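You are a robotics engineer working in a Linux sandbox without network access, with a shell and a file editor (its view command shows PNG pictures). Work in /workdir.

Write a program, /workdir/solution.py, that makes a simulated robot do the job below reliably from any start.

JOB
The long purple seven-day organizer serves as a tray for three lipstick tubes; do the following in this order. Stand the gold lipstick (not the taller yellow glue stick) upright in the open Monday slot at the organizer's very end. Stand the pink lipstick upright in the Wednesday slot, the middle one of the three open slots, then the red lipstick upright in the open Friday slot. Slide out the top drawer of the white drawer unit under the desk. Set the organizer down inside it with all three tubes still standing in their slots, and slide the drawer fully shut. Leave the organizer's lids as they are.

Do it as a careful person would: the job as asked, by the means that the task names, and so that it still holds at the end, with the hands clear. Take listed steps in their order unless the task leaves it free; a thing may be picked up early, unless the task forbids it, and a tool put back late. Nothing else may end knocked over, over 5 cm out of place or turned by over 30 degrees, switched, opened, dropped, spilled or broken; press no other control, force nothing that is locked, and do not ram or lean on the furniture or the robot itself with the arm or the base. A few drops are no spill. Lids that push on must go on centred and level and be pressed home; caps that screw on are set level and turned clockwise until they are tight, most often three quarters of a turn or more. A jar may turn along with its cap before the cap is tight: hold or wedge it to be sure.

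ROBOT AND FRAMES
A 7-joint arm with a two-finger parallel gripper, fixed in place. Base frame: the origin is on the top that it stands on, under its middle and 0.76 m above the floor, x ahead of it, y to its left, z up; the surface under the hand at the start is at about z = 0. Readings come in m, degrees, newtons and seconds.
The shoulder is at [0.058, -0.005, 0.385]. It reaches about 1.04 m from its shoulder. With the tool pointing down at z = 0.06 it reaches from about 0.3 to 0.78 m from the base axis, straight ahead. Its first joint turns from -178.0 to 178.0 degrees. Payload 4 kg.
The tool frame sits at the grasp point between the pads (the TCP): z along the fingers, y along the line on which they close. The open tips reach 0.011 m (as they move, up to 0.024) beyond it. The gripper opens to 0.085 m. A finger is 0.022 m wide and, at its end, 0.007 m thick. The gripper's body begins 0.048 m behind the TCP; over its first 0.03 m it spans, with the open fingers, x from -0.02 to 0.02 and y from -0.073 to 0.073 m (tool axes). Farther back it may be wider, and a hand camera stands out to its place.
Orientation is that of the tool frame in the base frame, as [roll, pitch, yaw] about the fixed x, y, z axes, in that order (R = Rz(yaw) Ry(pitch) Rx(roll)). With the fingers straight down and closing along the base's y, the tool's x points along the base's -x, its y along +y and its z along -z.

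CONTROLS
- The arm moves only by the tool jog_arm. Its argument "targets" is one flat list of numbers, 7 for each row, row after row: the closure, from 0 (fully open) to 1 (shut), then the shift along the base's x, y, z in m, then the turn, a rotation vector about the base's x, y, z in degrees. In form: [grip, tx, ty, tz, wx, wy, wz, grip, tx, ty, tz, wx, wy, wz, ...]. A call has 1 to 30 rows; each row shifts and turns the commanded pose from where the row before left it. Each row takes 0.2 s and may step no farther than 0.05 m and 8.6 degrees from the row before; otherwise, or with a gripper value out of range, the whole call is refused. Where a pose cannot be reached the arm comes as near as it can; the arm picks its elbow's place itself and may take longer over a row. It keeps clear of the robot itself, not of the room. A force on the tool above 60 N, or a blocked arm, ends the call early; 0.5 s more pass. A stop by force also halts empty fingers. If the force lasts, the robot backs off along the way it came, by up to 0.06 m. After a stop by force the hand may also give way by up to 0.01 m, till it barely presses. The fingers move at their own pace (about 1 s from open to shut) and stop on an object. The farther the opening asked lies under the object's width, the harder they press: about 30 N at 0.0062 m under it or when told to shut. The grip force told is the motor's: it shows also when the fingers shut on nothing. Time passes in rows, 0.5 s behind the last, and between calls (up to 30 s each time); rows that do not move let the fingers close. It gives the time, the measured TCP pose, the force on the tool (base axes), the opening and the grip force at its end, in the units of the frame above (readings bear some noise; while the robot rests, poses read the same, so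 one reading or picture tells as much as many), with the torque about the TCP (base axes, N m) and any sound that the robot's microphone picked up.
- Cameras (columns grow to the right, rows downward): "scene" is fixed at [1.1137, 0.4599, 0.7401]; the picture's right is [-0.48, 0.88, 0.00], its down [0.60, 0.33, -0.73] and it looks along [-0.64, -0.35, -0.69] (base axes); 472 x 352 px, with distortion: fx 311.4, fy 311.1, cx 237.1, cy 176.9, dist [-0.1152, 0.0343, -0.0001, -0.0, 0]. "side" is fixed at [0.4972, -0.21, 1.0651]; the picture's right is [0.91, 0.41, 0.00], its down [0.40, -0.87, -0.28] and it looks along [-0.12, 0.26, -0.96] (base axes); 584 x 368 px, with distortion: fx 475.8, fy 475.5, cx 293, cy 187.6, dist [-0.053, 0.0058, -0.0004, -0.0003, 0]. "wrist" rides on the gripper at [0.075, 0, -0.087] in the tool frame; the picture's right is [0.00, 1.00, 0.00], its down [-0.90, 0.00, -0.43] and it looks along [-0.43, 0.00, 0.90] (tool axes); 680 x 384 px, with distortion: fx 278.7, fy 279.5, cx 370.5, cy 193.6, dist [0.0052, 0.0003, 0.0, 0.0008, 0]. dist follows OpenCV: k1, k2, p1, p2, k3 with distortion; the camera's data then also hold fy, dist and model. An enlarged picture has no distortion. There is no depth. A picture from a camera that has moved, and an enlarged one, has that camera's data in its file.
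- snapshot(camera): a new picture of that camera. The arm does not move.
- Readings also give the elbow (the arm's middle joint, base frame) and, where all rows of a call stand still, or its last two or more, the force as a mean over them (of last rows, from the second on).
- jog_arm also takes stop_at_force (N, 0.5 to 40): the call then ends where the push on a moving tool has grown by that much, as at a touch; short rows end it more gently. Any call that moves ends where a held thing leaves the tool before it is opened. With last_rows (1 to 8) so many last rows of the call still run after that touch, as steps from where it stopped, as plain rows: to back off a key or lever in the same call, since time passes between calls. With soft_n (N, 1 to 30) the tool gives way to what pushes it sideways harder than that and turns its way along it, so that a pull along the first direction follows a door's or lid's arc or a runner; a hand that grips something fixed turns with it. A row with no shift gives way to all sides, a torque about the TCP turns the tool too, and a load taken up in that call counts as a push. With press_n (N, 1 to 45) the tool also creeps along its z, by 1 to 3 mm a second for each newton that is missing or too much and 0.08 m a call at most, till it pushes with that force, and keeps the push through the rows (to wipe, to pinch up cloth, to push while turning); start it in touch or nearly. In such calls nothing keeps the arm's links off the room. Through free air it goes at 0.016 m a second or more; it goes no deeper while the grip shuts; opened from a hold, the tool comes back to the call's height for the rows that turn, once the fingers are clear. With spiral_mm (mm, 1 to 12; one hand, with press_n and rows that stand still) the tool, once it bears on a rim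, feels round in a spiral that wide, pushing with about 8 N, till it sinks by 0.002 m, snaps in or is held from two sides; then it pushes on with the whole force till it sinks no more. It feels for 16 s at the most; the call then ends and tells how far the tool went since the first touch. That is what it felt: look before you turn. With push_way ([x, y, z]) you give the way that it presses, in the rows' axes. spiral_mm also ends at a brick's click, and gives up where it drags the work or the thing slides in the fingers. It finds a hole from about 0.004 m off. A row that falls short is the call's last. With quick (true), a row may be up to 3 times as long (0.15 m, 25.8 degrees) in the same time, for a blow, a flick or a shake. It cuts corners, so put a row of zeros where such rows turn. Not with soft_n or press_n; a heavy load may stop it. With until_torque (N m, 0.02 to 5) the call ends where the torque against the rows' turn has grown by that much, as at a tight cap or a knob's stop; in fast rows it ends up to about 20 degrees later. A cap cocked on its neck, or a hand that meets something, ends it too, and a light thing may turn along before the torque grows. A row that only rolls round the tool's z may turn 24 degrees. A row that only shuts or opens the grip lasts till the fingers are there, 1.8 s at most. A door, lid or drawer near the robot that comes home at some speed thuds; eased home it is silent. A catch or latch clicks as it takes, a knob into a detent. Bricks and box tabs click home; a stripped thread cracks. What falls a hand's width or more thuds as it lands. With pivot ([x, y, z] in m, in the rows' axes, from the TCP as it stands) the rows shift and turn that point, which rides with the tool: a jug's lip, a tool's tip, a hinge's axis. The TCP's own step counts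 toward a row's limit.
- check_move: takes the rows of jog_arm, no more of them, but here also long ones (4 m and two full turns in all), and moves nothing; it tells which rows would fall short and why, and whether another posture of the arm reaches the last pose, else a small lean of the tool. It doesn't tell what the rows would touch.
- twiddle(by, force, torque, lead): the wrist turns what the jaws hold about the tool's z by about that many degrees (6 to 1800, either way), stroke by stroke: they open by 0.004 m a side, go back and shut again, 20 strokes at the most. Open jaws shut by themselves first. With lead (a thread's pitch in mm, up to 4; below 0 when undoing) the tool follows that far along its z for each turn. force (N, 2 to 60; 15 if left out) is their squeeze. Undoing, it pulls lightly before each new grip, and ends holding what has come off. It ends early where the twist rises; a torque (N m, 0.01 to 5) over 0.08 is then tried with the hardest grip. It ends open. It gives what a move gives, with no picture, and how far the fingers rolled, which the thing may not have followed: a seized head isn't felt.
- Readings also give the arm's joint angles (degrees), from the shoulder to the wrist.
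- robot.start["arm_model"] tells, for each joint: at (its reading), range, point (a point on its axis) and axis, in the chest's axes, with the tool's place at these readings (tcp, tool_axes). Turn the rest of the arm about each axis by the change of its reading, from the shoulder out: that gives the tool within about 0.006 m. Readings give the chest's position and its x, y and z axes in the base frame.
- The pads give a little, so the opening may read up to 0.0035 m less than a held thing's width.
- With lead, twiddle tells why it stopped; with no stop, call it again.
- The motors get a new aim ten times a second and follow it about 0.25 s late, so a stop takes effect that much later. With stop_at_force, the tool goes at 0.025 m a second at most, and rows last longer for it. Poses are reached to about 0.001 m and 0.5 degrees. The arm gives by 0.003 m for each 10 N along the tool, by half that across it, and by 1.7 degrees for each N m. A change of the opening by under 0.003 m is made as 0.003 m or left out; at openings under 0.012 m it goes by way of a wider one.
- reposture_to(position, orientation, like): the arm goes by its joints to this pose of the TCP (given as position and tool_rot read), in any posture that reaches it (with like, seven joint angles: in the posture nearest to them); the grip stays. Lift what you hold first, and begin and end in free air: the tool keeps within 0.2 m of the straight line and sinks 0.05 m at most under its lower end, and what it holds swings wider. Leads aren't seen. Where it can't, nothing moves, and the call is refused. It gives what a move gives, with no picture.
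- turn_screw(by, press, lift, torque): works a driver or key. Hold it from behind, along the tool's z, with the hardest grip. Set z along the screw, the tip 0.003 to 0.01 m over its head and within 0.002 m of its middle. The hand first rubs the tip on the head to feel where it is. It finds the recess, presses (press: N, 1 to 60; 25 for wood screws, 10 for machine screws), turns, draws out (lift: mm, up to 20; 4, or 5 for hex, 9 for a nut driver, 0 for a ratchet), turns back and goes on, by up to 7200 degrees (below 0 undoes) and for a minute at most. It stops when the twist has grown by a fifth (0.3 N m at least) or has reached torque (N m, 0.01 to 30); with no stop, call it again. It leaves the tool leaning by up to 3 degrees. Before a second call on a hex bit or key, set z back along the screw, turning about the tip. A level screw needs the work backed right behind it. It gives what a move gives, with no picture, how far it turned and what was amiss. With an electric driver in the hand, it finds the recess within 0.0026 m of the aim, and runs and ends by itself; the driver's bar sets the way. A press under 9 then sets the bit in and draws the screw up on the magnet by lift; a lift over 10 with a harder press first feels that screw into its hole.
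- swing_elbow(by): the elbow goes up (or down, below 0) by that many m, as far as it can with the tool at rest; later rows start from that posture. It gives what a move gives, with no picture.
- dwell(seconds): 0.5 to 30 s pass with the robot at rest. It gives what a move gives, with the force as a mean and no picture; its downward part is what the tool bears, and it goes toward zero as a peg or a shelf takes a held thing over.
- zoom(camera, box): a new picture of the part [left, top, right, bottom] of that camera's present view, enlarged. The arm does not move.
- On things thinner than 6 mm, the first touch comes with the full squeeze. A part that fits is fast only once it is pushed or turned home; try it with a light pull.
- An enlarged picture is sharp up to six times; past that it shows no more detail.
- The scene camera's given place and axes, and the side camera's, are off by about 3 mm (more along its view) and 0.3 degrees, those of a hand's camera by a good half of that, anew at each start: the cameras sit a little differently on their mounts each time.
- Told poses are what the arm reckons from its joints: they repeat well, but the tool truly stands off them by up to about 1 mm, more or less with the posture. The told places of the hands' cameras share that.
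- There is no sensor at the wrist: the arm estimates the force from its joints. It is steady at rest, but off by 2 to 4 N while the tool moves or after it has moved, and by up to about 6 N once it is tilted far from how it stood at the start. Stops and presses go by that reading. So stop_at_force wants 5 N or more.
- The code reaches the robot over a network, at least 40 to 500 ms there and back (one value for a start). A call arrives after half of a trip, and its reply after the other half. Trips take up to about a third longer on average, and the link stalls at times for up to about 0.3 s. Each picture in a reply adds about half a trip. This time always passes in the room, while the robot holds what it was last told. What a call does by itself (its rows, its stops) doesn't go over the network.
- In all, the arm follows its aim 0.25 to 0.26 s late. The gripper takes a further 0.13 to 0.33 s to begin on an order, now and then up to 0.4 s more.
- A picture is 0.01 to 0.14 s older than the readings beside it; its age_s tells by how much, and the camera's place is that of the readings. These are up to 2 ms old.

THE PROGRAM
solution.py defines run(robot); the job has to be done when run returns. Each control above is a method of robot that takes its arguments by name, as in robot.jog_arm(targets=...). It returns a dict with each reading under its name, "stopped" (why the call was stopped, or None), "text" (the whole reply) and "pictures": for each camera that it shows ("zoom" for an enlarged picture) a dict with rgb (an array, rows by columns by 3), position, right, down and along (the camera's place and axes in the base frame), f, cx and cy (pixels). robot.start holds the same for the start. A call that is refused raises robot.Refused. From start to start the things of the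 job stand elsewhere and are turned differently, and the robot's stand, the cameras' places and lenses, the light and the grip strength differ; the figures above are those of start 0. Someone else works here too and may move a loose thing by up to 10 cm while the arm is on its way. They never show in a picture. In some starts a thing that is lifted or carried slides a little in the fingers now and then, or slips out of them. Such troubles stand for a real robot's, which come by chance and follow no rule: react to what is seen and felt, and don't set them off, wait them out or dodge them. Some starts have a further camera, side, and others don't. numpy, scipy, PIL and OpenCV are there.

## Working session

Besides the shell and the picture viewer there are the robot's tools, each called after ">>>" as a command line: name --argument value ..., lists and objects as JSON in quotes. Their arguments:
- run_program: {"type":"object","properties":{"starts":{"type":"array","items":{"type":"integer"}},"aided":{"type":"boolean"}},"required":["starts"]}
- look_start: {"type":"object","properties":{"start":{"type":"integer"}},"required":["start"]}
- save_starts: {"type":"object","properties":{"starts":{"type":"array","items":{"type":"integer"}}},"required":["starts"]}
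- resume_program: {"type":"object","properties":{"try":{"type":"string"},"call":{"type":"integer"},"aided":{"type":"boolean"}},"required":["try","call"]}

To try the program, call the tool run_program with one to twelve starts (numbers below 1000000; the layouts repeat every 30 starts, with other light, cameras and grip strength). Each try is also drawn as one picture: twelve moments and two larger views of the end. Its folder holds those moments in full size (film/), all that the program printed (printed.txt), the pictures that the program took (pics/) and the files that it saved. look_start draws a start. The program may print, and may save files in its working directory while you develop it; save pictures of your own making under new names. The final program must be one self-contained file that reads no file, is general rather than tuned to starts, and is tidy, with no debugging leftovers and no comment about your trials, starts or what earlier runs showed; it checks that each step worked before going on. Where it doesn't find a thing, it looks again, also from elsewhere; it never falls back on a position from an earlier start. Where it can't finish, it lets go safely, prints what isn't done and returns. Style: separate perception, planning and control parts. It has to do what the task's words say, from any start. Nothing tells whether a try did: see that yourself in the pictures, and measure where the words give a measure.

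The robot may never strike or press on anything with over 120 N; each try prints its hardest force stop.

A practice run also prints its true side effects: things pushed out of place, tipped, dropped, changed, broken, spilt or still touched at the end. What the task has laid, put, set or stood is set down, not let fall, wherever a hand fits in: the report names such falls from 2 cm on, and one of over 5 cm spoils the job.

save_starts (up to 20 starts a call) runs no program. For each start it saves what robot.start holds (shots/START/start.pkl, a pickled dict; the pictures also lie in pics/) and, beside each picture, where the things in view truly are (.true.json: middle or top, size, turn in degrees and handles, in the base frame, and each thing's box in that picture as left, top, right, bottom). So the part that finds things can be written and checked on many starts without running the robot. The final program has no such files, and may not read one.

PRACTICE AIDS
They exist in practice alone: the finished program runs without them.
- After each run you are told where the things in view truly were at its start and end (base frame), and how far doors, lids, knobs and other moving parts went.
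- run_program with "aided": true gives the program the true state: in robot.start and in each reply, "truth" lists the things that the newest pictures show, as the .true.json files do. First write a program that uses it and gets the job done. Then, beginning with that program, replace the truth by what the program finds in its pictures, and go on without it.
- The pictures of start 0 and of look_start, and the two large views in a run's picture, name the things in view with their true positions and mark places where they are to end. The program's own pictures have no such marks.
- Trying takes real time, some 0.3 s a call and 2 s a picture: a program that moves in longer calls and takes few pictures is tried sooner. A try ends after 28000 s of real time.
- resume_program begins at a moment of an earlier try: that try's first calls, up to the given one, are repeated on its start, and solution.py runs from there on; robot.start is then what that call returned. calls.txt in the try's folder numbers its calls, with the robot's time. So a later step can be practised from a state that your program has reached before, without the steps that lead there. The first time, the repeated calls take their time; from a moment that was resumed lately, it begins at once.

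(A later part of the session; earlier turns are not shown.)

View /tmp/a.png

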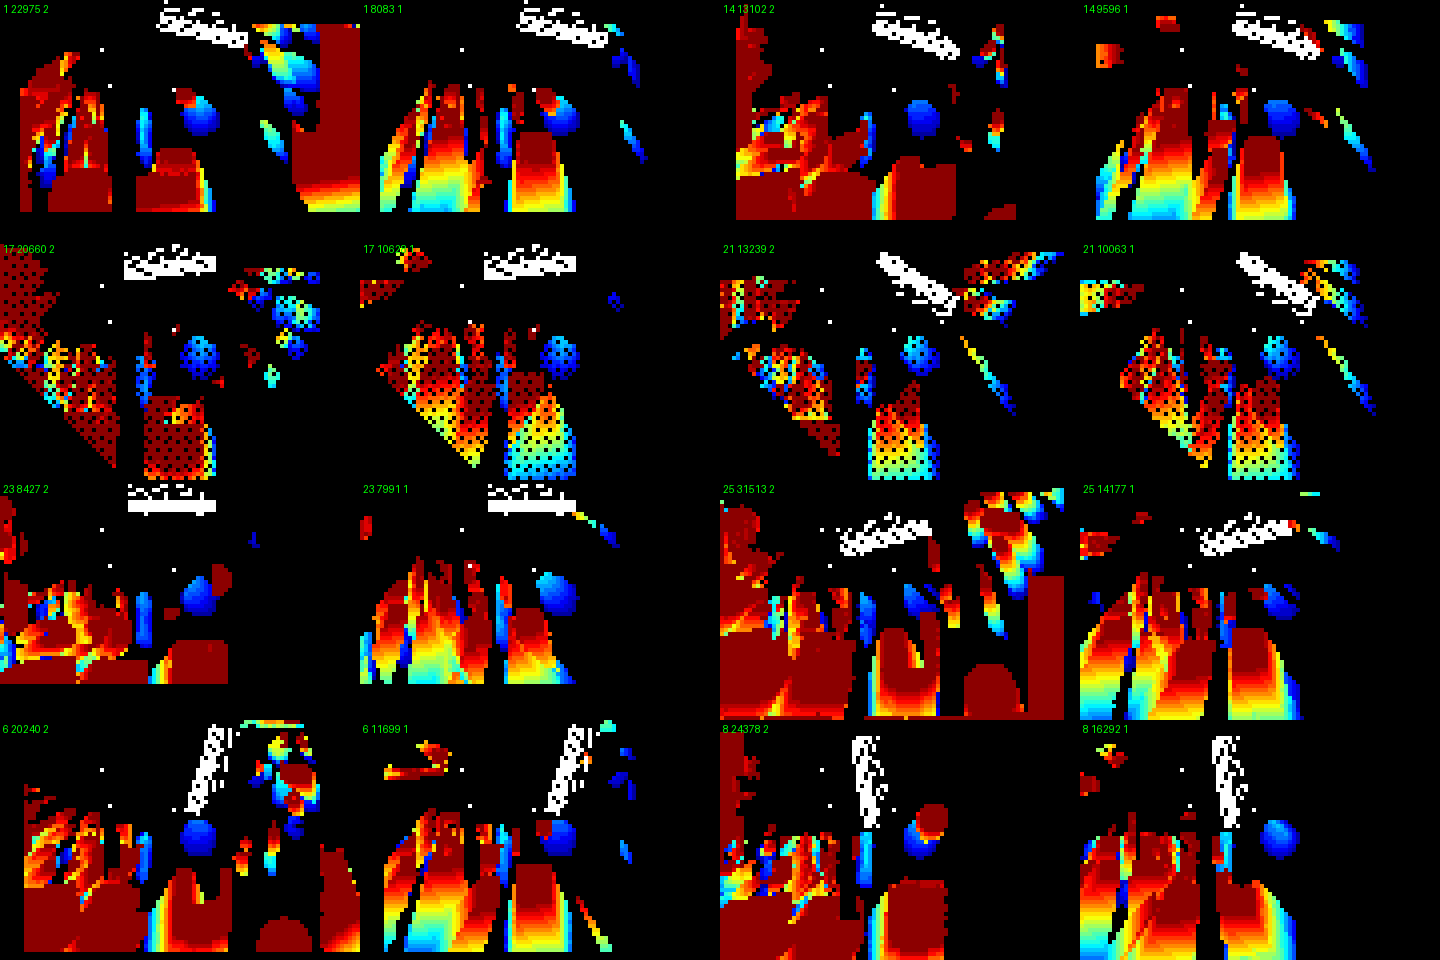

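```bash
cd /workdir && wc -l parts/*.py && cat build.sh && cat parts/00_head.py parts/05_const.py parts/10_geometry.py parts/15_shapes.py parts/20_camera.py parts/25_fit.py
```

```text
   10 parts/00_head.py
   31 parts/05_const.py
  106 parts/10_geometry.py
   71 parts/15_shapes.py
   78 parts/20_camera.py
  110 parts/25_fit.py
  272 parts/30_find.py
  100 parts/40_world.py
  177 parts/45_plan.py
  135 parts/70_arm.py
  406 parts/80_job.py
 1496 total
#!/bin/bash
# build.sh [dev main]  -> solution.py
cd /workdir
python3 - "$@" <<'P'
import sys,glob
files=sorted(glob.glob('parts/*.py'))+sys.argv[1:]
open('solution.py','w').write('\n\n\n'.join(open(f).read().strip('\n') for f in files)+'\n')
P
python3 -m py_compile solution.py && wc -l solution.py
"""Stand three lipsticks in a pill organizer and put the organizer away in the top drawer."""

import itertools

import cv2
import numpy as np
from scipy import ndimage
from scipy.optimize import least_squares
from scipy.spatial import cKDTree
from scipy.spatial.transform import Rotation
# ------------------------------------------------------------------ the robot and the things (metres, degrees)

MAX_OPENING, FINGER_WIDTH = 0.085, 0.022
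CAMERA_PLACE = np.array([0.075, 0.0, -0.087])
SHOULDER_OUT, SHOULDER_Z, WRIST_REACH, WRIST_TO_TCP = 0.058, 0.385, 0.725, 0.31
FLOOR_Z = -0.76

TUBE_LENGTH, TUBE_RADIUS = 0.075, 0.0108
FOOT_LENGTH, FOOT_RADIUS = 0.029, 0.0103

# Organizer frame: origin under its middle, x from Monday to Sunday, y toward the hinges.
TRAY_HALF_LENGTH, TRAY_HALF_WIDTH, TRAY_HEIGHT = 0.108, 0.02, 0.02
PITCH, SLOT_FLOOR = 0.031, 0.004
HINGE_Z, LID_LENGTH, LID_WIDTH, LID_OPEN = 0.021, 0.046, 0.0293, 125.0
SLOTS = {"gold": -3, "pink": -1, "red": 1}
THURSDAY = 0

# Handle frame: origin in the middle of the bar, x along it, y the way the drawer slides out.
HANDLE_SPAN, HANDLE_RADIUS, HANDLE_STANDOFF, HANDLE_BEND = 0.12, 0.005, 0.034, 0.011
FRONT_THICKNESS, RIM_Z, DRAWER_FLOOR_Z, DRAWER_HALF_WIDTH = 0.0255, 0.074, -0.068, 0.235

# Soft bands of log(red / green) and log(blue / green): zero, full, full, zero.
COLOURS = {
    "purple": ((0.22, 0.32, 0.75, 0.9), (0.12, 0.28, 1.0, 1.2)),
    "pink": ((0.18, 0.26, 0.56, 0.68), (-0.27, -0.15, 0.18, 0.3)),
    "red": ((0.5, 0.68, 9.0, 10.0), (-0.62, -0.46, 0.35, 0.5)),
    "gold": ((0.0, 0.08, 0.48, 0.58), (-1.25, -1.05, -0.64, -0.48)),
    "brass": ((0.05, 0.12, 0.55, 0.7), (-2.5, -2.0, -0.58, -0.38)),
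    "wood": ((0.05, 0.1, 0.4, 0.48), (-0.62, -0.52, -0.22, -0.14)),
    "white": ((-0.12, -0.06, 0.15, 0.21), (-0.32, -0.24, 0.08, 0.15)),
}
# ------------------------------------------------------------------ geometry

UP = np.array([0.0, 0.0, 1.0])


def unit(v):
    v = np.asarray(v, float)
    return v / np.linalg.norm(v)


def heading(angle):
    """Level unit vector at `angle` (degrees) from the base's x."""
    a = np.radians(angle)
    return np.array([np.cos(a), np.sin(a), 0.0])


def bearing(v):
    return float(np.degrees(np.arctan2(v[1], v[0])))


def wrap(angle):
    return (angle + 180.0) % 360.0 - 180.0


def turn(axis, degrees):
    return Rotation.from_rotvec(unit(axis) * np.radians(degrees)).as_matrix()


def turn_onto(a, b):
    """The smallest turn that takes the direction a to b."""
    return Rotation.align_vectors([b], [a])[0].as_matrix()


def rotvec(matrix):
    return Rotation.from_matrix(matrix).as_rotvec()


def angle_between(a, b):
    return float(np.degrees(np.arccos(np.clip(unit(a) @ unit(b), -1.0, 1.0))))


def axes_along(z):
    """Right-handed axes with the given z and a level y."""
    z = unit(z)
    y = unit(np.cross(UP, z)) if abs(z[2]) < 0.99999 else np.array([0.0, 1.0, 0.0])
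    return np.column_stack([np.cross(y, z), y, z])


def tool_axes(yaw, lean=0.0):
    """Fingers down with the camera toward `yaw`; `lean` swings the tips toward the camera's side."""
    x = heading(yaw)
    axes = np.column_stack([x, np.cross(-UP, x), -UP])
    return turn(axes[:, 1], lean) @ axes


class Pose:
    """A rigid placement: position p and axes R (as columns)."""

    def __init__(self, p, R=None):
        self.p = np.array(p, float)
        self.R = np.eye(3) if R is None else np.array(R, float)

    def __matmul__(self, other):
        return Pose(self.apply(other.p), self.R @ other.R)

    def apply(self, points):
        return np.asarray(points, float) @ self.R.T + self.p

    def local(self, points):
        return (np.asarray(points, float) - self.p) @ self.R

    def inverse(self):
        return Pose(-self.p @ self.R, self.R.T)

    def shifted(self, shift):
        return Pose(self.p + shift, self.R)

    def nudged(self, change):
        """Shifted and turned in its own axes by (x, y, z, and a rotation vector in degrees)."""
        return self @ Pose(change[:3], Rotation.from_rotvec(np.radians(change[3:])).as_matrix())

    def toward(self, other, share):
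        step = Rotation.from_rotvec(share * rotvec(other.R @ self.R.T)).as_matrix()
        return Pose(self.p + share * (other.p - self.p), step @ self.R)

    def gap(self, other):
        """Distance (m) and angle (degrees) to another pose."""
        return (float(np.linalg.norm(other.p - self.p)),
                float(np.degrees(np.linalg.norm(rotvec(other.R @ self.R.T)))))

    @property
    def yaw(self):
        return bearing(self.R[:, 0])

    @property
    def roll(self):
        """For a tool pose: the yaw as the arm's last joint feels it."""
        return wrap(self.yaw - bearing(self.p))

    @property
    def tilt(self):
        return angle_between(self.R[:, 2], UP)


def level_pose(x, y, z, yaw):
    return Pose([x, y, z], turn(UP, yaw))
# ------------------------------------------------------------------ shapes, as lists of convex pieces

def box(xs, ys, zs):
    return np.array(list(itertools.product(xs, ys, zs)), float)


def rod(start, end, radius, sides=24, bevel=0.001):
    axes = axes_along(np.subtract(end, start))
    angles = np.linspace(0, 2 * np.pi, sides, endpoint=False)
    ring = np.outer(np.cos(angles), axes[:, 0]) + np.outer(np.sin(angles), axes[:, 1])
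    inset = bevel * axes[:, 2]
    return np.vstack([(radius - bevel) * ring + start, radius * ring + start + inset,
                      (radius - bevel) * ring + end, radius * ring + end - inset])


def placed(shape, pose):
    return [pose.apply(piece) for piece in shape]


def dotted(corners, spacing=0.005):
    """Points that fill a box."""
    edges = corners[[4, 2, 1]] - corners[0]
    return corners[0] + box(*(np.linspace(0, 1, int(np.linalg.norm(edge) / spacing) + 2) for edge in edges)) @ edges


def lid_piece(day, angle):
    """The lid of a day (-3 is Monday), swung open by `angle`."""
    hinge = Pose([day * PITCH, TRAY_HALF_WIDTH, HINGE_Z], turn([-1, 0, 0], angle))
    return hinge.apply(box((-LID_WIDTH / 2, LID_WIDTH / 2), (-LID_LENGTH, 0), (-0.0008, 0.0018)))


def handle_shape():
    bend = [(HANDLE_SPAN / 2 - HANDLE_BEND * (1 - np.sin(a)), -HANDLE_BEND * (1 - np.cos(a)), 0)
            for a in np.linspace(0, np.pi / 2, 3)]
    right = np.array(bend + [(HANDLE_SPAN / 2, -HANDLE_STANDOFF, 0)])
    spine = np.vstack([right[::-1] * [-1, 1, 1], right])
    return [rod(a, b, HANDLE_RADIUS, 12, 0.0) for a, b in zip(spine, spine[1:])]


def tip_reach(opening):
    """How far the finger tips stand beyond the TCP."""
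    return np.sqrt(0.057 ** 2 - (opening / 2 - 0.005) ** 2) - 0.032


def finger_boxes(opening):
    """Both fingers with their linkage, as (x, y, z) ranges in the tool frame."""
    half, tip = opening / 2, tip_reach(opening)
    right = [((-0.011, 0.011), (half, half + 0.008), (tip - 0.018, tip)),
             ((-0.011, 0.011), (half, half + 0.014), (tip - 0.036, tip - 0.018)),
             ((-0.014, 0.014), (half, half + 0.026), (tip - 0.046, tip - 0.036)),
             ((-0.02, 0.02), (min(half, 0.02), half + 0.034), (-0.05, tip - 0.046)),
             ((-0.02, 0.02), (0.012, max(half + 0.034, 0.06)), (-0.078, -0.048))]
    return right + [(x, (-y[1], -y[0]), z) for x, y, z in right]


HAND_BOXES = [((-0.02, 0.02), (-0.04, 0.04), (-0.078, -0.062)),
              ((-0.038, 0.038), (-0.062, 0.062), (-0.1, -0.078)),
              ((-0.046, 0.046), (-0.046, 0.046), (-0.35, -0.1)),
              ((0.0, 0.097), (-0.018, 0.018), (-0.12, -0.074)),
              ((0.0, 0.085), (-0.048, 0.048), (-0.2, -0.135))]
TUBE = [rod((0, 0, 0), (0, 0, FOOT_LENGTH), FOOT_RADIUS),
        rod((0, 0, FOOT_LENGTH), (0, 0, TUBE_LENGTH), TUBE_RADIUS)]
TRAY_BODY = box((-TRAY_HALF_LENGTH, TRAY_HALF_LENGTH), (-TRAY_HALF_WIDTH, TRAY_HALF_WIDTH), (0, TRAY_HEIGHT))
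TRAY = [TRAY_BODY] + [lid_piece(day, LID_OPEN * (day in SLOTS.values())) for day in range(-3, 4)]
HANDLE = handle_shape()
TUBE_POINTS = np.vstack([rod((0, 0, z), (0, 0, z + 0.005), TUBE_RADIUS, 12, 0.0)[::2] for z in np.linspace(0, 0.07, 8)])
TRAY_POINTS = np.vstack([dotted(piece) for piece in TRAY])


def slot_floor(tray, day):
    return tray.apply([day * PITCH, 0, SLOT_FLOOR])
# ------------------------------------------------------------------ perception: pictures

class View:
    """One picture with its camera's place and lens; `hand` is the tool's pose and opening."""

    def __init__(self, picture, hand=None):
        self.rgb = np.asarray(picture["rgb"], np.float32)
        self.height, self.width = self.rgb.shape[:2]
        axes = np.column_stack([picture["right"], picture["down"], picture["along"]])
        self.pose = Pose(picture["position"], Rotation.from_matrix(axes).as_matrix())
        self.focal = np.array([picture["f"], picture.get("fy", picture["f"])], float)
        self.centre = np.array([picture["cx"], picture["cy"]], float) - 0.5
        self.dist = np.array(picture.get("dist", np.zeros(5)), float)
        self.maps = {}
        self.fingers = np.zeros((self.height, self.width), bool)
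        if hand:
            self.fingers = self.silhouette([hand[0].apply(box(*ranges)) for ranges in finger_boxes(hand[1])])

    def _distort(self, xy):
        k1, k2, p1, p2, k3 = self.dist
        x, y = xy[..., 0], xy[..., 1]
        r2 = np.minimum(x * x + y * y, 2.5)
        gain = 1 + r2 * (k1 + r2 * (k2 + r2 * k3))
        return np.stack([x * gain + 2 * p1 * x * y + p2 * (r2 + 2 * x * x),
                         y * gain + 2 * p2 * x * y + p1 * (r2 + 2 * y * y)], -1)

    def project(self, points):
        """Pixels (column, row) of points in the base frame; those behind the camera land far outside."""
        local = self.pose.local(points)
        xy = np.clip(local[..., :2] / np.maximum(local[..., 2:], 0.002), -12, 12)
        return self._distort(xy) * self.focal + self.centre

    def rays(self, pixels):
        seen = (np.asarray(pixels, float) - self.centre) / self.focal
        xy = seen.copy()
        for _ in range(8):
            xy += seen - self._distort(xy)
        return np.concatenate([xy, np.ones_like(xy[..., :1])], -1) @ self.pose.R.T

    def on_level(self, pixels, z):
        """Where the pixels' rays meet the level z."""
        rays = self.rays(pixels)
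        return self.pose.p + rays * (z - self.pose.p[2]) / np.minimum(rays[..., 2:], -1e-3)

    def pixel_size(self, point):
        return max(self.pose.local(point)[2], 0.01) / self.focal[0]

    def rgb_at(self, pixels):
        return np.stack([sample(self.rgb[..., channel], pixels) for channel in range(3)], -1)

    def colour(self, name):
        """How well each pixel matches a named colour, from 0 to 1."""
        if name not in self.maps:
            logs = np.log(cv2.GaussianBlur(self.rgb, (0, 0), 0.7) + 8)
            bands = [np.interp(logs[..., channel] - logs[..., 1], band, (0, 1, 1, 0))
                     for channel, band in zip((0, 2), COLOURS[name])]
            self.maps[name] = (bands[0] * bands[1]).astype(np.float32)
        return self.maps[name]

    def silhouette(self, pieces, margin=0):
        mask = np.zeros((self.height, self.width), np.uint8)
        for piece in pieces:
            hull = cv2.convexHull(self.project(piece).astype(np.float32))
            cv2.fillConvexPoly(mask, np.round(hull * 8).astype(np.int32), 1, shift=3)
        return grown(mask, margin)


def grown(mask, pixels):
    """A mask widened, or narrowed for a negative count, by so many pixels."""
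    size = 2 * abs(int(round(pixels))) + 1
    change = cv2.dilate if pixels > 0 else cv2.erode
    return change(mask.astype(np.uint8), cv2.getStructuringElement(cv2.MORPH_ELLIPSE, (size, size))) > 0


def sample(image, pixels, outside=0.0):
    """Values of a per-pixel map at fractional pixels."""
    return ndimage.map_coordinates(image.astype(np.float32, copy=False), [pixels[..., 1], pixels[..., 0]],
                                   order=1, cval=outside)
# ------------------------------------------------------------------ perception: fitting shapes to pictures

def outline(view, shape, pose, spacing=3.0):
    """Points on the shape's outline (in its own frame), and the outward normals in the picture."""
    hulls = []
    for piece in shape:
        pixels = view.project(pose.apply(piece))
        order = cv2.convexHull(pixels.astype(np.float32), returnPoints=False).ravel()
        edges = np.roll(pixels[order], -1, 0) - pixels[order]
        lengths = np.linalg.norm(edges, axis=1) + 1e-9
        hulls.append((piece[order], pixels[order], edges[:, ::-1] * [1, -1] / lengths[:, None], lengths))
    points, normals, owners = [], [], []
    for owner, (corners, _, outward, lengths) in enumerate(hulls):
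        ends = np.r_[0, np.cumsum(np.minimum(lengths, 1000))]
        steps = np.interp(np.arange(spacing / 2, ends[-1], spacing), ends, np.arange(len(ends)))
        edge, share = steps.astype(int), (steps % 1)[:, None]
        points.append((1 - share) * corners[edge] + share * np.roll(corners, -1, 0)[edge])
        normals.append(outward[edge])
        owners.append(np.full(len(edge), owner))
    points, normals, owners = np.vstack(points), np.vstack(normals), np.concatenate(owners)
    pixels = view.project(pose.apply(points))
    keep = np.ones(len(points), bool)
    for beyond in (0.7, 3.0):
        for owner, (_, corners, outward, _) in enumerate(hulls):
            depth = (pixels + beyond * normals) @ outward.T - np.sum(corners * outward, 1)
            keep &= (depth.max(1) > 0) | (owners == owner)
    return points[keep], normals[keep]


def find_edges(view, colour, pixels, normals, reach, hidden):
    """Search along the normals for an edge where the colour ends: offsets in pixels, and weights."""
    step, side = 0.5, 4
    offsets = np.arange(-reach - side * step, reach + side * step + 0.1, step)
    lines = pixels[:, None] + offsets[:, None] * normals[:, None]
    rgb = view.rgb_at(lines)

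    def either_side(values):
        sums = np.cumsum(values, 1) / side
        return sums[:, side:-side] - sums[:, :-2 * side], sums[:, 2 * side:] - sums[:, side:-side]

    inner, outer = either_side(sample(view.colour(colour), lines))
    contrast = np.linalg.norm(np.subtract(*either_side(np.log(rgb + 20))), axis=-1)
    strength = np.tanh(contrast / 0.3) * (1 - 0.9 * outer) * (0.4 + 0.6 * inner)
    strength[np.add(*either_side(sample(hidden, lines, outside=1.0))) > 0.01] = 0
    best = np.argmax(strength * np.exp(-0.5 * (offsets[side:-side] / reach) ** 2), 1)
    rows = np.arange(len(pixels))
    profile = rgb[rows[:, None], best[:, None] + np.arange(2 * side + 1)]
    profile -= profile[:, -1:]
    covered = np.sum(profile * profile[:, :1], -1) / (np.sum(profile[:, :1] ** 2, -1) + 1.0)
    found = offsets[best] + step * (np.clip(covered, 0, 1).sum(1) - 0.5)
    return found, np.where(strength[rows, best] > 0.2, strength[rows, best], 0.0)


def fit(views, shape, pose, colour, freedom, reach=0.008, hidden=None):
    """Move a shape until its outline follows the colour's border in all views.

    `freedom` is how far it may be off along and about each of its own axes (0 fixes that one),
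    `reach` how far from the outline the border is looked for at first.
    """
    free = np.flatnonzero(freedom)
    scale = np.eye(6)[free] * np.array(freedom, float)
    hidden = hidden or [view.fingers for view in views]
    change = np.zeros(len(free))

    for share in (1.0, 0.6, 0.3, 0.15, 0.1):
        guess, matches = pose.nudged(change @ scale), []
        for view, blind in zip(views, hidden):
            points, normals = outline(view, shape, guess)
            if len(points):
                pixels = view.project(guess.apply(points))
                span = float(np.clip(share * reach / view.pixel_size(guess.p), 2.0, 40.0))
                offsets, weights = find_edges(view, colour, pixels, normals, span, blind)
                good = weights > 0
                weights = weights[good] * np.sqrt(min(1.0, 60 / (good.sum() + 1)))
                targets = np.sum(pixels * normals, 1) + offsets
                matches.append((view, points[good], normals[good], targets[good], weights, 0.25 * span))

        def residuals(values):
            moved, parts = pose.nudged(values @ scale), [values]
            for view, points, normals, targets, weights, softness in matches:
                miss = np.sum(view.project(moved.apply(points)) * normals, 1) - targets
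                parts.append(weights * np.sign(miss) * softness * np.sqrt(np.log1p((miss / softness) ** 2)) / 0.5)
            return np.concatenate(parts)

        change = least_squares(residuals, change, max_nfev=12, xtol=1e-3).x
    return pose.nudged(change @ scale)


def agreement(view, shape, pose, colour, covered=False):
    """The share of the shape that is in sight, and how much better it matches the colour than its surround."""
    pieces = placed(shape, pose)
    mask = view.silhouette(pieces)
    inner = grown(mask, -1)
    shown = inner & ~(view.fingers | covered)
    ring = grown(mask, np.clip(0.004 / view.pixel_size(pose.p), 3, 12)) & ~grown(mask, 1) & ~view.fingers
    if shown.sum() < 8 or not ring.any():
        return 0.0, 0.0
    in_frame = sample(np.ones_like(mask), view.project(np.vstack(pieces))).mean()
    match = view.colour(colour)
    return in_frame * shown.sum() / inner.sum(), match[shown].mean() - match[ring].mean()


def edge_support(view, shape, pose, hidden):
    """How much of the shape's visible outline lies on edges of any colour, from 0 to 1."""
    points, normals = outline(view, shape, pose, spacing=2.0)
    lines = view.project(pose.apply(points))[:, None] + np.arange(-2.5, 2.6)[:, None] * normals[:, None]
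    lines = lines[sample(hidden, lines, outside=1.0).max(1) < 0.01]
    logs = np.log(view.rgb_at(lines) + 20)
    contrast = np.linalg.norm(logs[:, 3:] - logs[:, :-3], axis=-1).max(1)
    return float(np.clip((contrast - 0.08) / 0.15, 0, 1).sum() / max(len(lines), 0.4 * len(points), 1))
```

```bash
cd /workdir && cat parts/30_find.py
```

```text
# ------------------------------------------------------------------ perception: the organizer

def blobs(mask, least):
    """Pixels (column, row) of the mask's connected parts with at least so many pixels, largest first."""
    count, labels, stats, _ = cv2.connectedComponentsWithStats(mask.astype(np.uint8))
    order = sorted(range(1, count), key=lambda k: -stats[k, cv2.CC_STAT_AREA])
    return [np.argwhere(labels == k)[:, ::-1] for k in order if stats[k, cv2.CC_STAT_AREA] >= least]


def before_tray(view):
    """The pixels where a finger or a tube may hide the organizer."""
    tubes = sum(view.colour(name) for name in SLOTS) > 0.5
    return view.fingers | grown(grown(tubes, -2), 3)


def tray_overlap(view, tray, hidden):
    """Overlap, from 0 to 1, of the organizer's silhouette with the purple pixels on and around it."""
    model = view.silhouette(placed(TRAY, tray))
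    around = view.silhouette([tray.apply(box((-0.19, 0.19), (-0.06, 0.08), (0, 0.03)))]) | model
    purple = view.colour("purple") > 0.1
    return (model & purple & ~hidden).sum() / max(((model | purple) & around & ~hidden).sum(), 200)


def find_tray(view, levels, expected=None):
    """The organizer standing on one of the levels, or None."""
    hidden = before_tray(view)
    guesses = [expected] if expected else []
    purple = grown(view.colour("purple") > 0.5, -1) & ~view.fingers
    for pixels, level in itertools.product(blobs(grown(purple, 5), 300)[:2], levels):
        pixels = pixels[purple[pixels[:, 1], pixels[:, 0]]]
        points = view.on_level(pixels, level + TRAY_HEIGHT)
        middle = points.mean(0)
        axis = bearing(np.linalg.eigh(np.cov(points[:, :2].T))[1][:, 1])
        for flip in (0, 180):
            poses = [level_pose(middle[0], middle[1], level, axis + flip + skew).nudged([x, y, 0, 0, 0, 0])
                     for skew in (-12, 0, 12) for x in np.arange(-0.06, 0.061, 0.015) for y in (-0.016, -0.004)]
            guesses.append(max(poses, key=lambda pose: tray_overlap(view, pose, hidden)))
    poses = [fit([view], TRAY, guess, "purple", (0.01, 0.01, 0.003, 0, 0, 6), reach=0.012) for guess in guesses]
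    scores = [tray_overlap(view, pose, hidden) + 0.04 * (guess is expected) for pose, guess in zip(poses, guesses)]
    if max(scores, default=0.0) < 0.62:
        return None
    best = fit([view], TRAY, poses[int(np.argmax(scores))], "purple", (0.005, 0.005, 0.005, 0, 0, 3), reach=0.003)
    return best if agreement(view, TRAY, best, "purple")[0] > 0.45 else None


def camera_offset(tools, trays):
    """How far the hand's camera sits off its told place, from where the organizer on the desk seemed to be."""
    model = np.vstack([np.hstack([np.eye(3)[:, :2], tool.R]) for tool in tools])
    return np.linalg.lstsq(model, np.concatenate([tray.p for tray in trays]), rcond=None)[0][2:]


def lid_angle(views, tray, day, tubes):
    """How far the shut lid of a day has come open, judged by its edges."""
    angles = np.arange(0.0, 70.0, 2.5)
    scores = np.where(angles == 0, 0.05, 0.0) * len(views)
    for view in views:
        hidden = view.fingers | view.silhouette([piece for tube in tubes for piece in placed(TUBE, tube)], 2)
        scores += [edge_support(view, [lid_piece(day, angle)], tray, hidden) for angle in angles]
    return float(angles[np.argmax(scores)])


# ------------------------------------------------------------------ perception: the tubes

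def tube_pose(middle, axis):
    return Pose(middle - axis * TUBE_LENGTH / 2, axes_along(axis))


def tube_middle(tube):
    return tube.apply([0, 0, TUBE_LENGTH / 2])


def best_tube_guesses(view, colour, middles, axes, count):
    """The few of many guesses that have the colour inside their outline and not around it."""
    rays = middles - view.pose.p
    rays /= np.linalg.norm(rays, axis=1, keepdims=True)
    side = np.cross(axes, rays) + 1e-9
    side /= np.linalg.norm(side, axis=1, keepdims=True)
    past_end = np.cross(rays, side) * (np.abs(np.sum(axes * rays, 1, keepdims=True)) + 0.6) * TUBE_RADIUS
    stations = [middles + share * TUBE_LENGTH * axes for share in np.linspace(-0.45, 0.45, 6)]
    inner = [p + k * TUBE_RADIUS * side for p in stations for k in (-0.55, 0, 0.55)]
    outer = [p + k * TUBE_RADIUS * side for p in stations for k in (-1.6, 1.6)]
    outer += [middles + k * (TUBE_LENGTH / 2 * axes + past_end) for k in (-1, 1, -1, 1)]
    match = np.where(view.fingers, 0.3, view.colour(colour))
    inside, outside = (sample(match, view.project(np.array(points)), 0.3).mean(0) for points in (inner, outer))
    scores, guesses = inside - outside, []
    while len(guesses) < count and scores.max() > 0.35:
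        k = int(np.argmax(scores))
        guesses.append(tube_pose(middles[k], axes[k]))
        scores[np.linalg.norm(middles - middles[k], axis=1) < 0.02] = 0
    return guesses


def tube_guesses(view, colour, levels, tray):
    """Likely poses of a tube that stands, lies or is in a slot, each with the freedom that it has."""
    guesses = []
    seeds = np.argwhere(grown(view.colour(colour) > 0.5, -1) & ~view.fingers)[:, ::-1]
    seeds = seeds[::len(seeds) // 1500 + 1]
    for level in levels if len(seeds) else ():
        middles = view.on_level(seeds, level + TUBE_LENGTH / 2)
        for guess in best_tube_guesses(view, colour, middles, np.tile(UP, (len(seeds), 1)), 3):
            guesses.append((guess, (0.005, 0.005, 0, 0, 0, 0)))
        middles = np.tile(view.on_level(seeds, level + TUBE_RADIUS), (12, 1))
        axes = np.repeat([heading(angle) for angle in range(0, 180, 15)], len(seeds), 0)
        for guess in best_tube_guesses(view, colour, middles, axes, 2):
            guesses.append((guess, (0, 0.008, 0.008, 10, 0, 0)))
    if tray:
        axes = [UP] + [turn(heading(way), tilt) @ UP for way in range(0, 360, 30) for tilt in (20, 35)]
        for day in SLOTS.values():
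            middles = slot_floor(tray, day) + np.array(axes) * TUBE_LENGTH / 2
            for guess in best_tube_guesses(view, colour, middles, np.array(axes), 1):
                guesses.append((guess, (0.003, 0.003, 0, 8, 8, 0)))
    return guesses


def tube_score(views, tube, colour):
    """How well colour and edges bear a tube out, in the views that show enough of it."""
    scores = []
    for view in views:
        share, match = agreement(view, TUBE, tube, colour, covered=view.colour("purple") > 0.5)
        if share > 0.45:
            scores.append(0.6 * match + 0.4 * edge_support(view, TUBE, tube, view.fingers))
    return sum(scores) / max(len(scores), min(len(views), 1.25))


def tube_in_slot(view, tray, colour):
    """The tube if it stands upright in its slot, else None. Its sides may mirror the organizer's colour."""
    guess = Pose(slot_floor(tray, SLOTS[colour]), tray.R)
    for reach in (0.008, 0.003):
        guess = fit([view], TUBE, guess, colour, (0.003, 0.005, 0, 0, 0, 0), reach)
    offset = tray.local(guess.p) - tray.local(slot_floor(tray, SLOTS[colour]))
    share, purple = agreement(view, TUBE, guess, "purple")
    support = edge_support(view, TUBE, guess, view.fingers)
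    inside = abs(offset[0]) < 0.006 and abs(offset[1]) < 0.011
    return guess if inside and share > 0.6 and purple < 0.05 and support > 0.78 else None


def find_tube(views, colour, levels, tray):
    """The tube of that colour, standing, lying or in a slot, or None."""
    guesses = [guess for view in views for guess in tube_guesses(view, colour, levels, tray)]
    guesses = sorted(guesses, key=lambda guess: -tube_score(views, guess[0], colour))[:6]
    poses = [fit(views, TUBE, guess, colour, freedom, reach=0.006) for guess, freedom in guesses]
    scores = [tube_score(views, pose, colour) for pose in poses]
    return poses[int(np.argmax(scores))] if max(scores, default=0.0) > 0.6 else None


def cap_first(view, tube, colour):
    """A lying tube's pose with its axis toward the cap, which is the thicker end."""
    middle, axis = tube_middle(tube), tube.R[:, 2]
    side = unit(np.cross(axis, middle - view.pose.p))
    widths = []
    for way in (1, -1):
        spine = middle + np.outer(way * np.linspace(0.012, 0.033, 20), axis)
        width = 0.0
        for edge in (side, -side):
            pixels = view.project(spine + TUBE_RADIUS * edge)
            outward = pixels - view.project(spine)
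            radius = np.linalg.norm(outward, axis=1)
            reach = float(np.round(0.15 * radius.mean() + 1))
            offsets, _ = find_edges(view, colour, pixels, outward / radius[:, None], reach, view.fingers)
            width += np.median(offsets / radius)
        widths.append(width)
    return tube_pose(middle, axis if widths[0] > widths[1] else -axis)


def held_tube(view, tool, colour, expected):
    """The tube between the fingers, which may have slid or swung since it was at `expected`, or None."""
    pads = Pose(tool.apply([0, 0, 0.008]), tool.R)
    axis, middle = expected.R[:, 2], tube_middle(expected)
    swings = [turn(tool.R[:, 1], angle) for angle in (0, -8, 8, -16, 16, -28, 28, -42, 42)]
    slides = np.arange(-0.036, 0.009, 0.004)
    middles = np.array([pads.p + swing @ (middle + slide * axis - pads.p) for swing in swings for slide in slides])
    axes = np.repeat([swing @ axis for swing in swings], len(slides), 0)
    results = []
    for guess in [expected] + best_tube_guesses(view, colour, middles, axes, 1):
        z = guess.R[:, 2]
        frame = Pose(pads.p, np.column_stack([np.cross(tool.R[:, 1], z), tool.R[:, 1], z]))
        frame.R = Rotation.from_matrix(frame.R).as_matrix()
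        inside = frame.inverse() @ guess
        tube = fit([view], placed(TUBE, inside), frame, colour, (0.002, 0.002, 0.008, 1, 6, 0), reach=0.005) @ inside
        results.append((agreement(view, TUBE, tube, colour)[1] + (0.05 if guess is expected else 0.0), tube))
    score, tube = max(results, key=lambda result: result[0])
    return tube if score > 0.4 else None


# ------------------------------------------------------------------ perception: desk, drawer and clutter

def likeness(a, b):
    """Local normalised correlation of two maps; zero where either is unknown (nan)."""
    known = np.isfinite(a + b)
    a, b = (ndimage.gaussian_filter(np.nan_to_num(m), 0.8) for m in (a, b))

    def mean(values):
        return ndimage.uniform_filter(values, 11)

    a, b = a - mean(a), b - mean(b)
    score = mean(a * b) / np.sqrt((mean(a * a) + 1e-4) * (mean(b * b) + 1e-4))
    return np.where(grown(known, -8), score, 0.0)


def find_desk_edge(views, around):
    """The desk's front edge, beyond which the views agree on the floor's level: a pose with y outward, or None."""
    steps = np.arange(-0.45, 0.45, 0.004)
    grid = np.stack(np.meshgrid(around[0] + steps, around[1] + steps, 0.0), -1)[:, :, 0]
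    shades = [np.where(view.fingers, np.nan, np.log(view.rgb.mean(2) + 10)) for view in views]

    def seen(k, points):
        return sample(shades[k], views[k].project(points), outside=np.nan)

    votes = np.zeros(grid.shape[:2])
    for a, b in itertools.permutations(range(len(views)), 2):
        eye = views[a].pose.p
        floor = eye + (grid - eye) * (1 - FLOOR_Z / eye[2])
        votes += (likeness(seen(a, grid), seen(b, floor)) > 0.6) * 1.0 - (likeness(seen(a, grid), seen(b, grid)) > 0.6)
    points, votes = grid[votes != 0], votes[votes != 0]
    best = (300.0, None)
    for angle in range(0, 360, 2) if len(votes) else ():
        out = heading(angle)
        order = np.argsort(-points @ out)
        gain = np.cumsum(votes[order] - 0.05)
        offset = points[order[np.argmax(gain)]] @ out
        if gain.max() > best[0] and offset > 0:
            best = (gain.max(), Pose(around * [1, 1, 0] + (offset - around @ out) * out, turn(UP, angle - 90)))
    return best[1]


def find_top_handle(view, edge):
    """The highest drawer handle under the desk's edge, or None."""
    brass = (view.colour("brass") > 0.5) & ~view.fingers
    found = []
    for pixels in blobs(grown(brass, 1), 120):
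        guesses = [Pose(view.on_level(pixels.mean(0), z) + 0.007 * edge.R[:, 1], edge.R)
                   for z in np.arange(-0.24, -0.07, 0.012)]
        guesses = [guess for guess in guesses if abs(edge.local(guess.p)[1]) < 0.1 and len(pixels) < 4000]
        if guesses:
            guess = max(guesses, key=lambda pose: agreement(view, HANDLE, pose, "brass")[1])
            for reach in (0.015, 0.005):
                guess = fit([view], HANDLE, guess, "brass", (0.02, 0.02, 0.02, 0, 0, 5), reach)
            share, score = agreement(view, HANDLE, guess, "brass")
            if share > 0.7 and score > 0.55 and guess.p[2] > -0.22:
                found.append(guess)
    return max(found, key=lambda pose: pose.p[2], default=None)


def drawer_travel(view, shut):
    """How far the drawer stands out, judged by its handle, or None."""
    guesses = [shut.nudged([0, out, 0, 0, 0, 0]) for out in np.arange(0.0, 0.4, 0.004)]
    handle = max(guesses, key=lambda pose: agreement(view, HANDLE, pose, "brass")[1])
    handle = fit([view], HANDLE, handle, "brass", (0.004, 0.006, 0, 0, 0, 0), reach=0.005)
    share, score = agreement(view, HANDLE, handle, "brass")
    return float(shut.local(handle.p)[1]) if share > 0.6 and score > 0.5 else None


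def bareness(view, spot):
    """The share of bare white floor under and around the organizer's place."""
    points = spot.apply(dotted(box((-0.12, 0.12), (-0.045, 0.045), (0, 0))))
    pixels = view.project(points)
    shown = sample(view.fingers, pixels, outside=1.0) < 0.01
    return float(sample(view.colour("white"), pixels[shown]).sum() / max(shown.sum(), 0.5 * len(points)))


def find_clutter(views, around, known, edge):
    """Points over the desk that several views show, and none with bare wood or a known piece behind them."""
    steps = np.arange(-0.45, 0.45, 0.01)
    grid = np.stack(np.meshgrid(around[0] + steps, around[1] + steps, np.arange(0.008, 0.24, 0.01)), -1)
    shown, cleared = np.zeros(grid.shape[:3]), edge.local(grid)[..., 1] > -0.02
    for view in views:
        pixels = view.project(grid)
        clear = grown((view.colour("wood") > 0.5) | view.silhouette(known, 3), -1) & ~view.fingers
        shown += sample(~view.fingers, pixels)
        cleared |= sample(clear, pixels) > 0.5
    labels = ndimage.label((shown > 1.5) & ~cleared, np.ones((3, 3, 3)))[0]
    return grid[(labels > 0) & (np.bincount(labels.ravel())[labels] > 8)]
```

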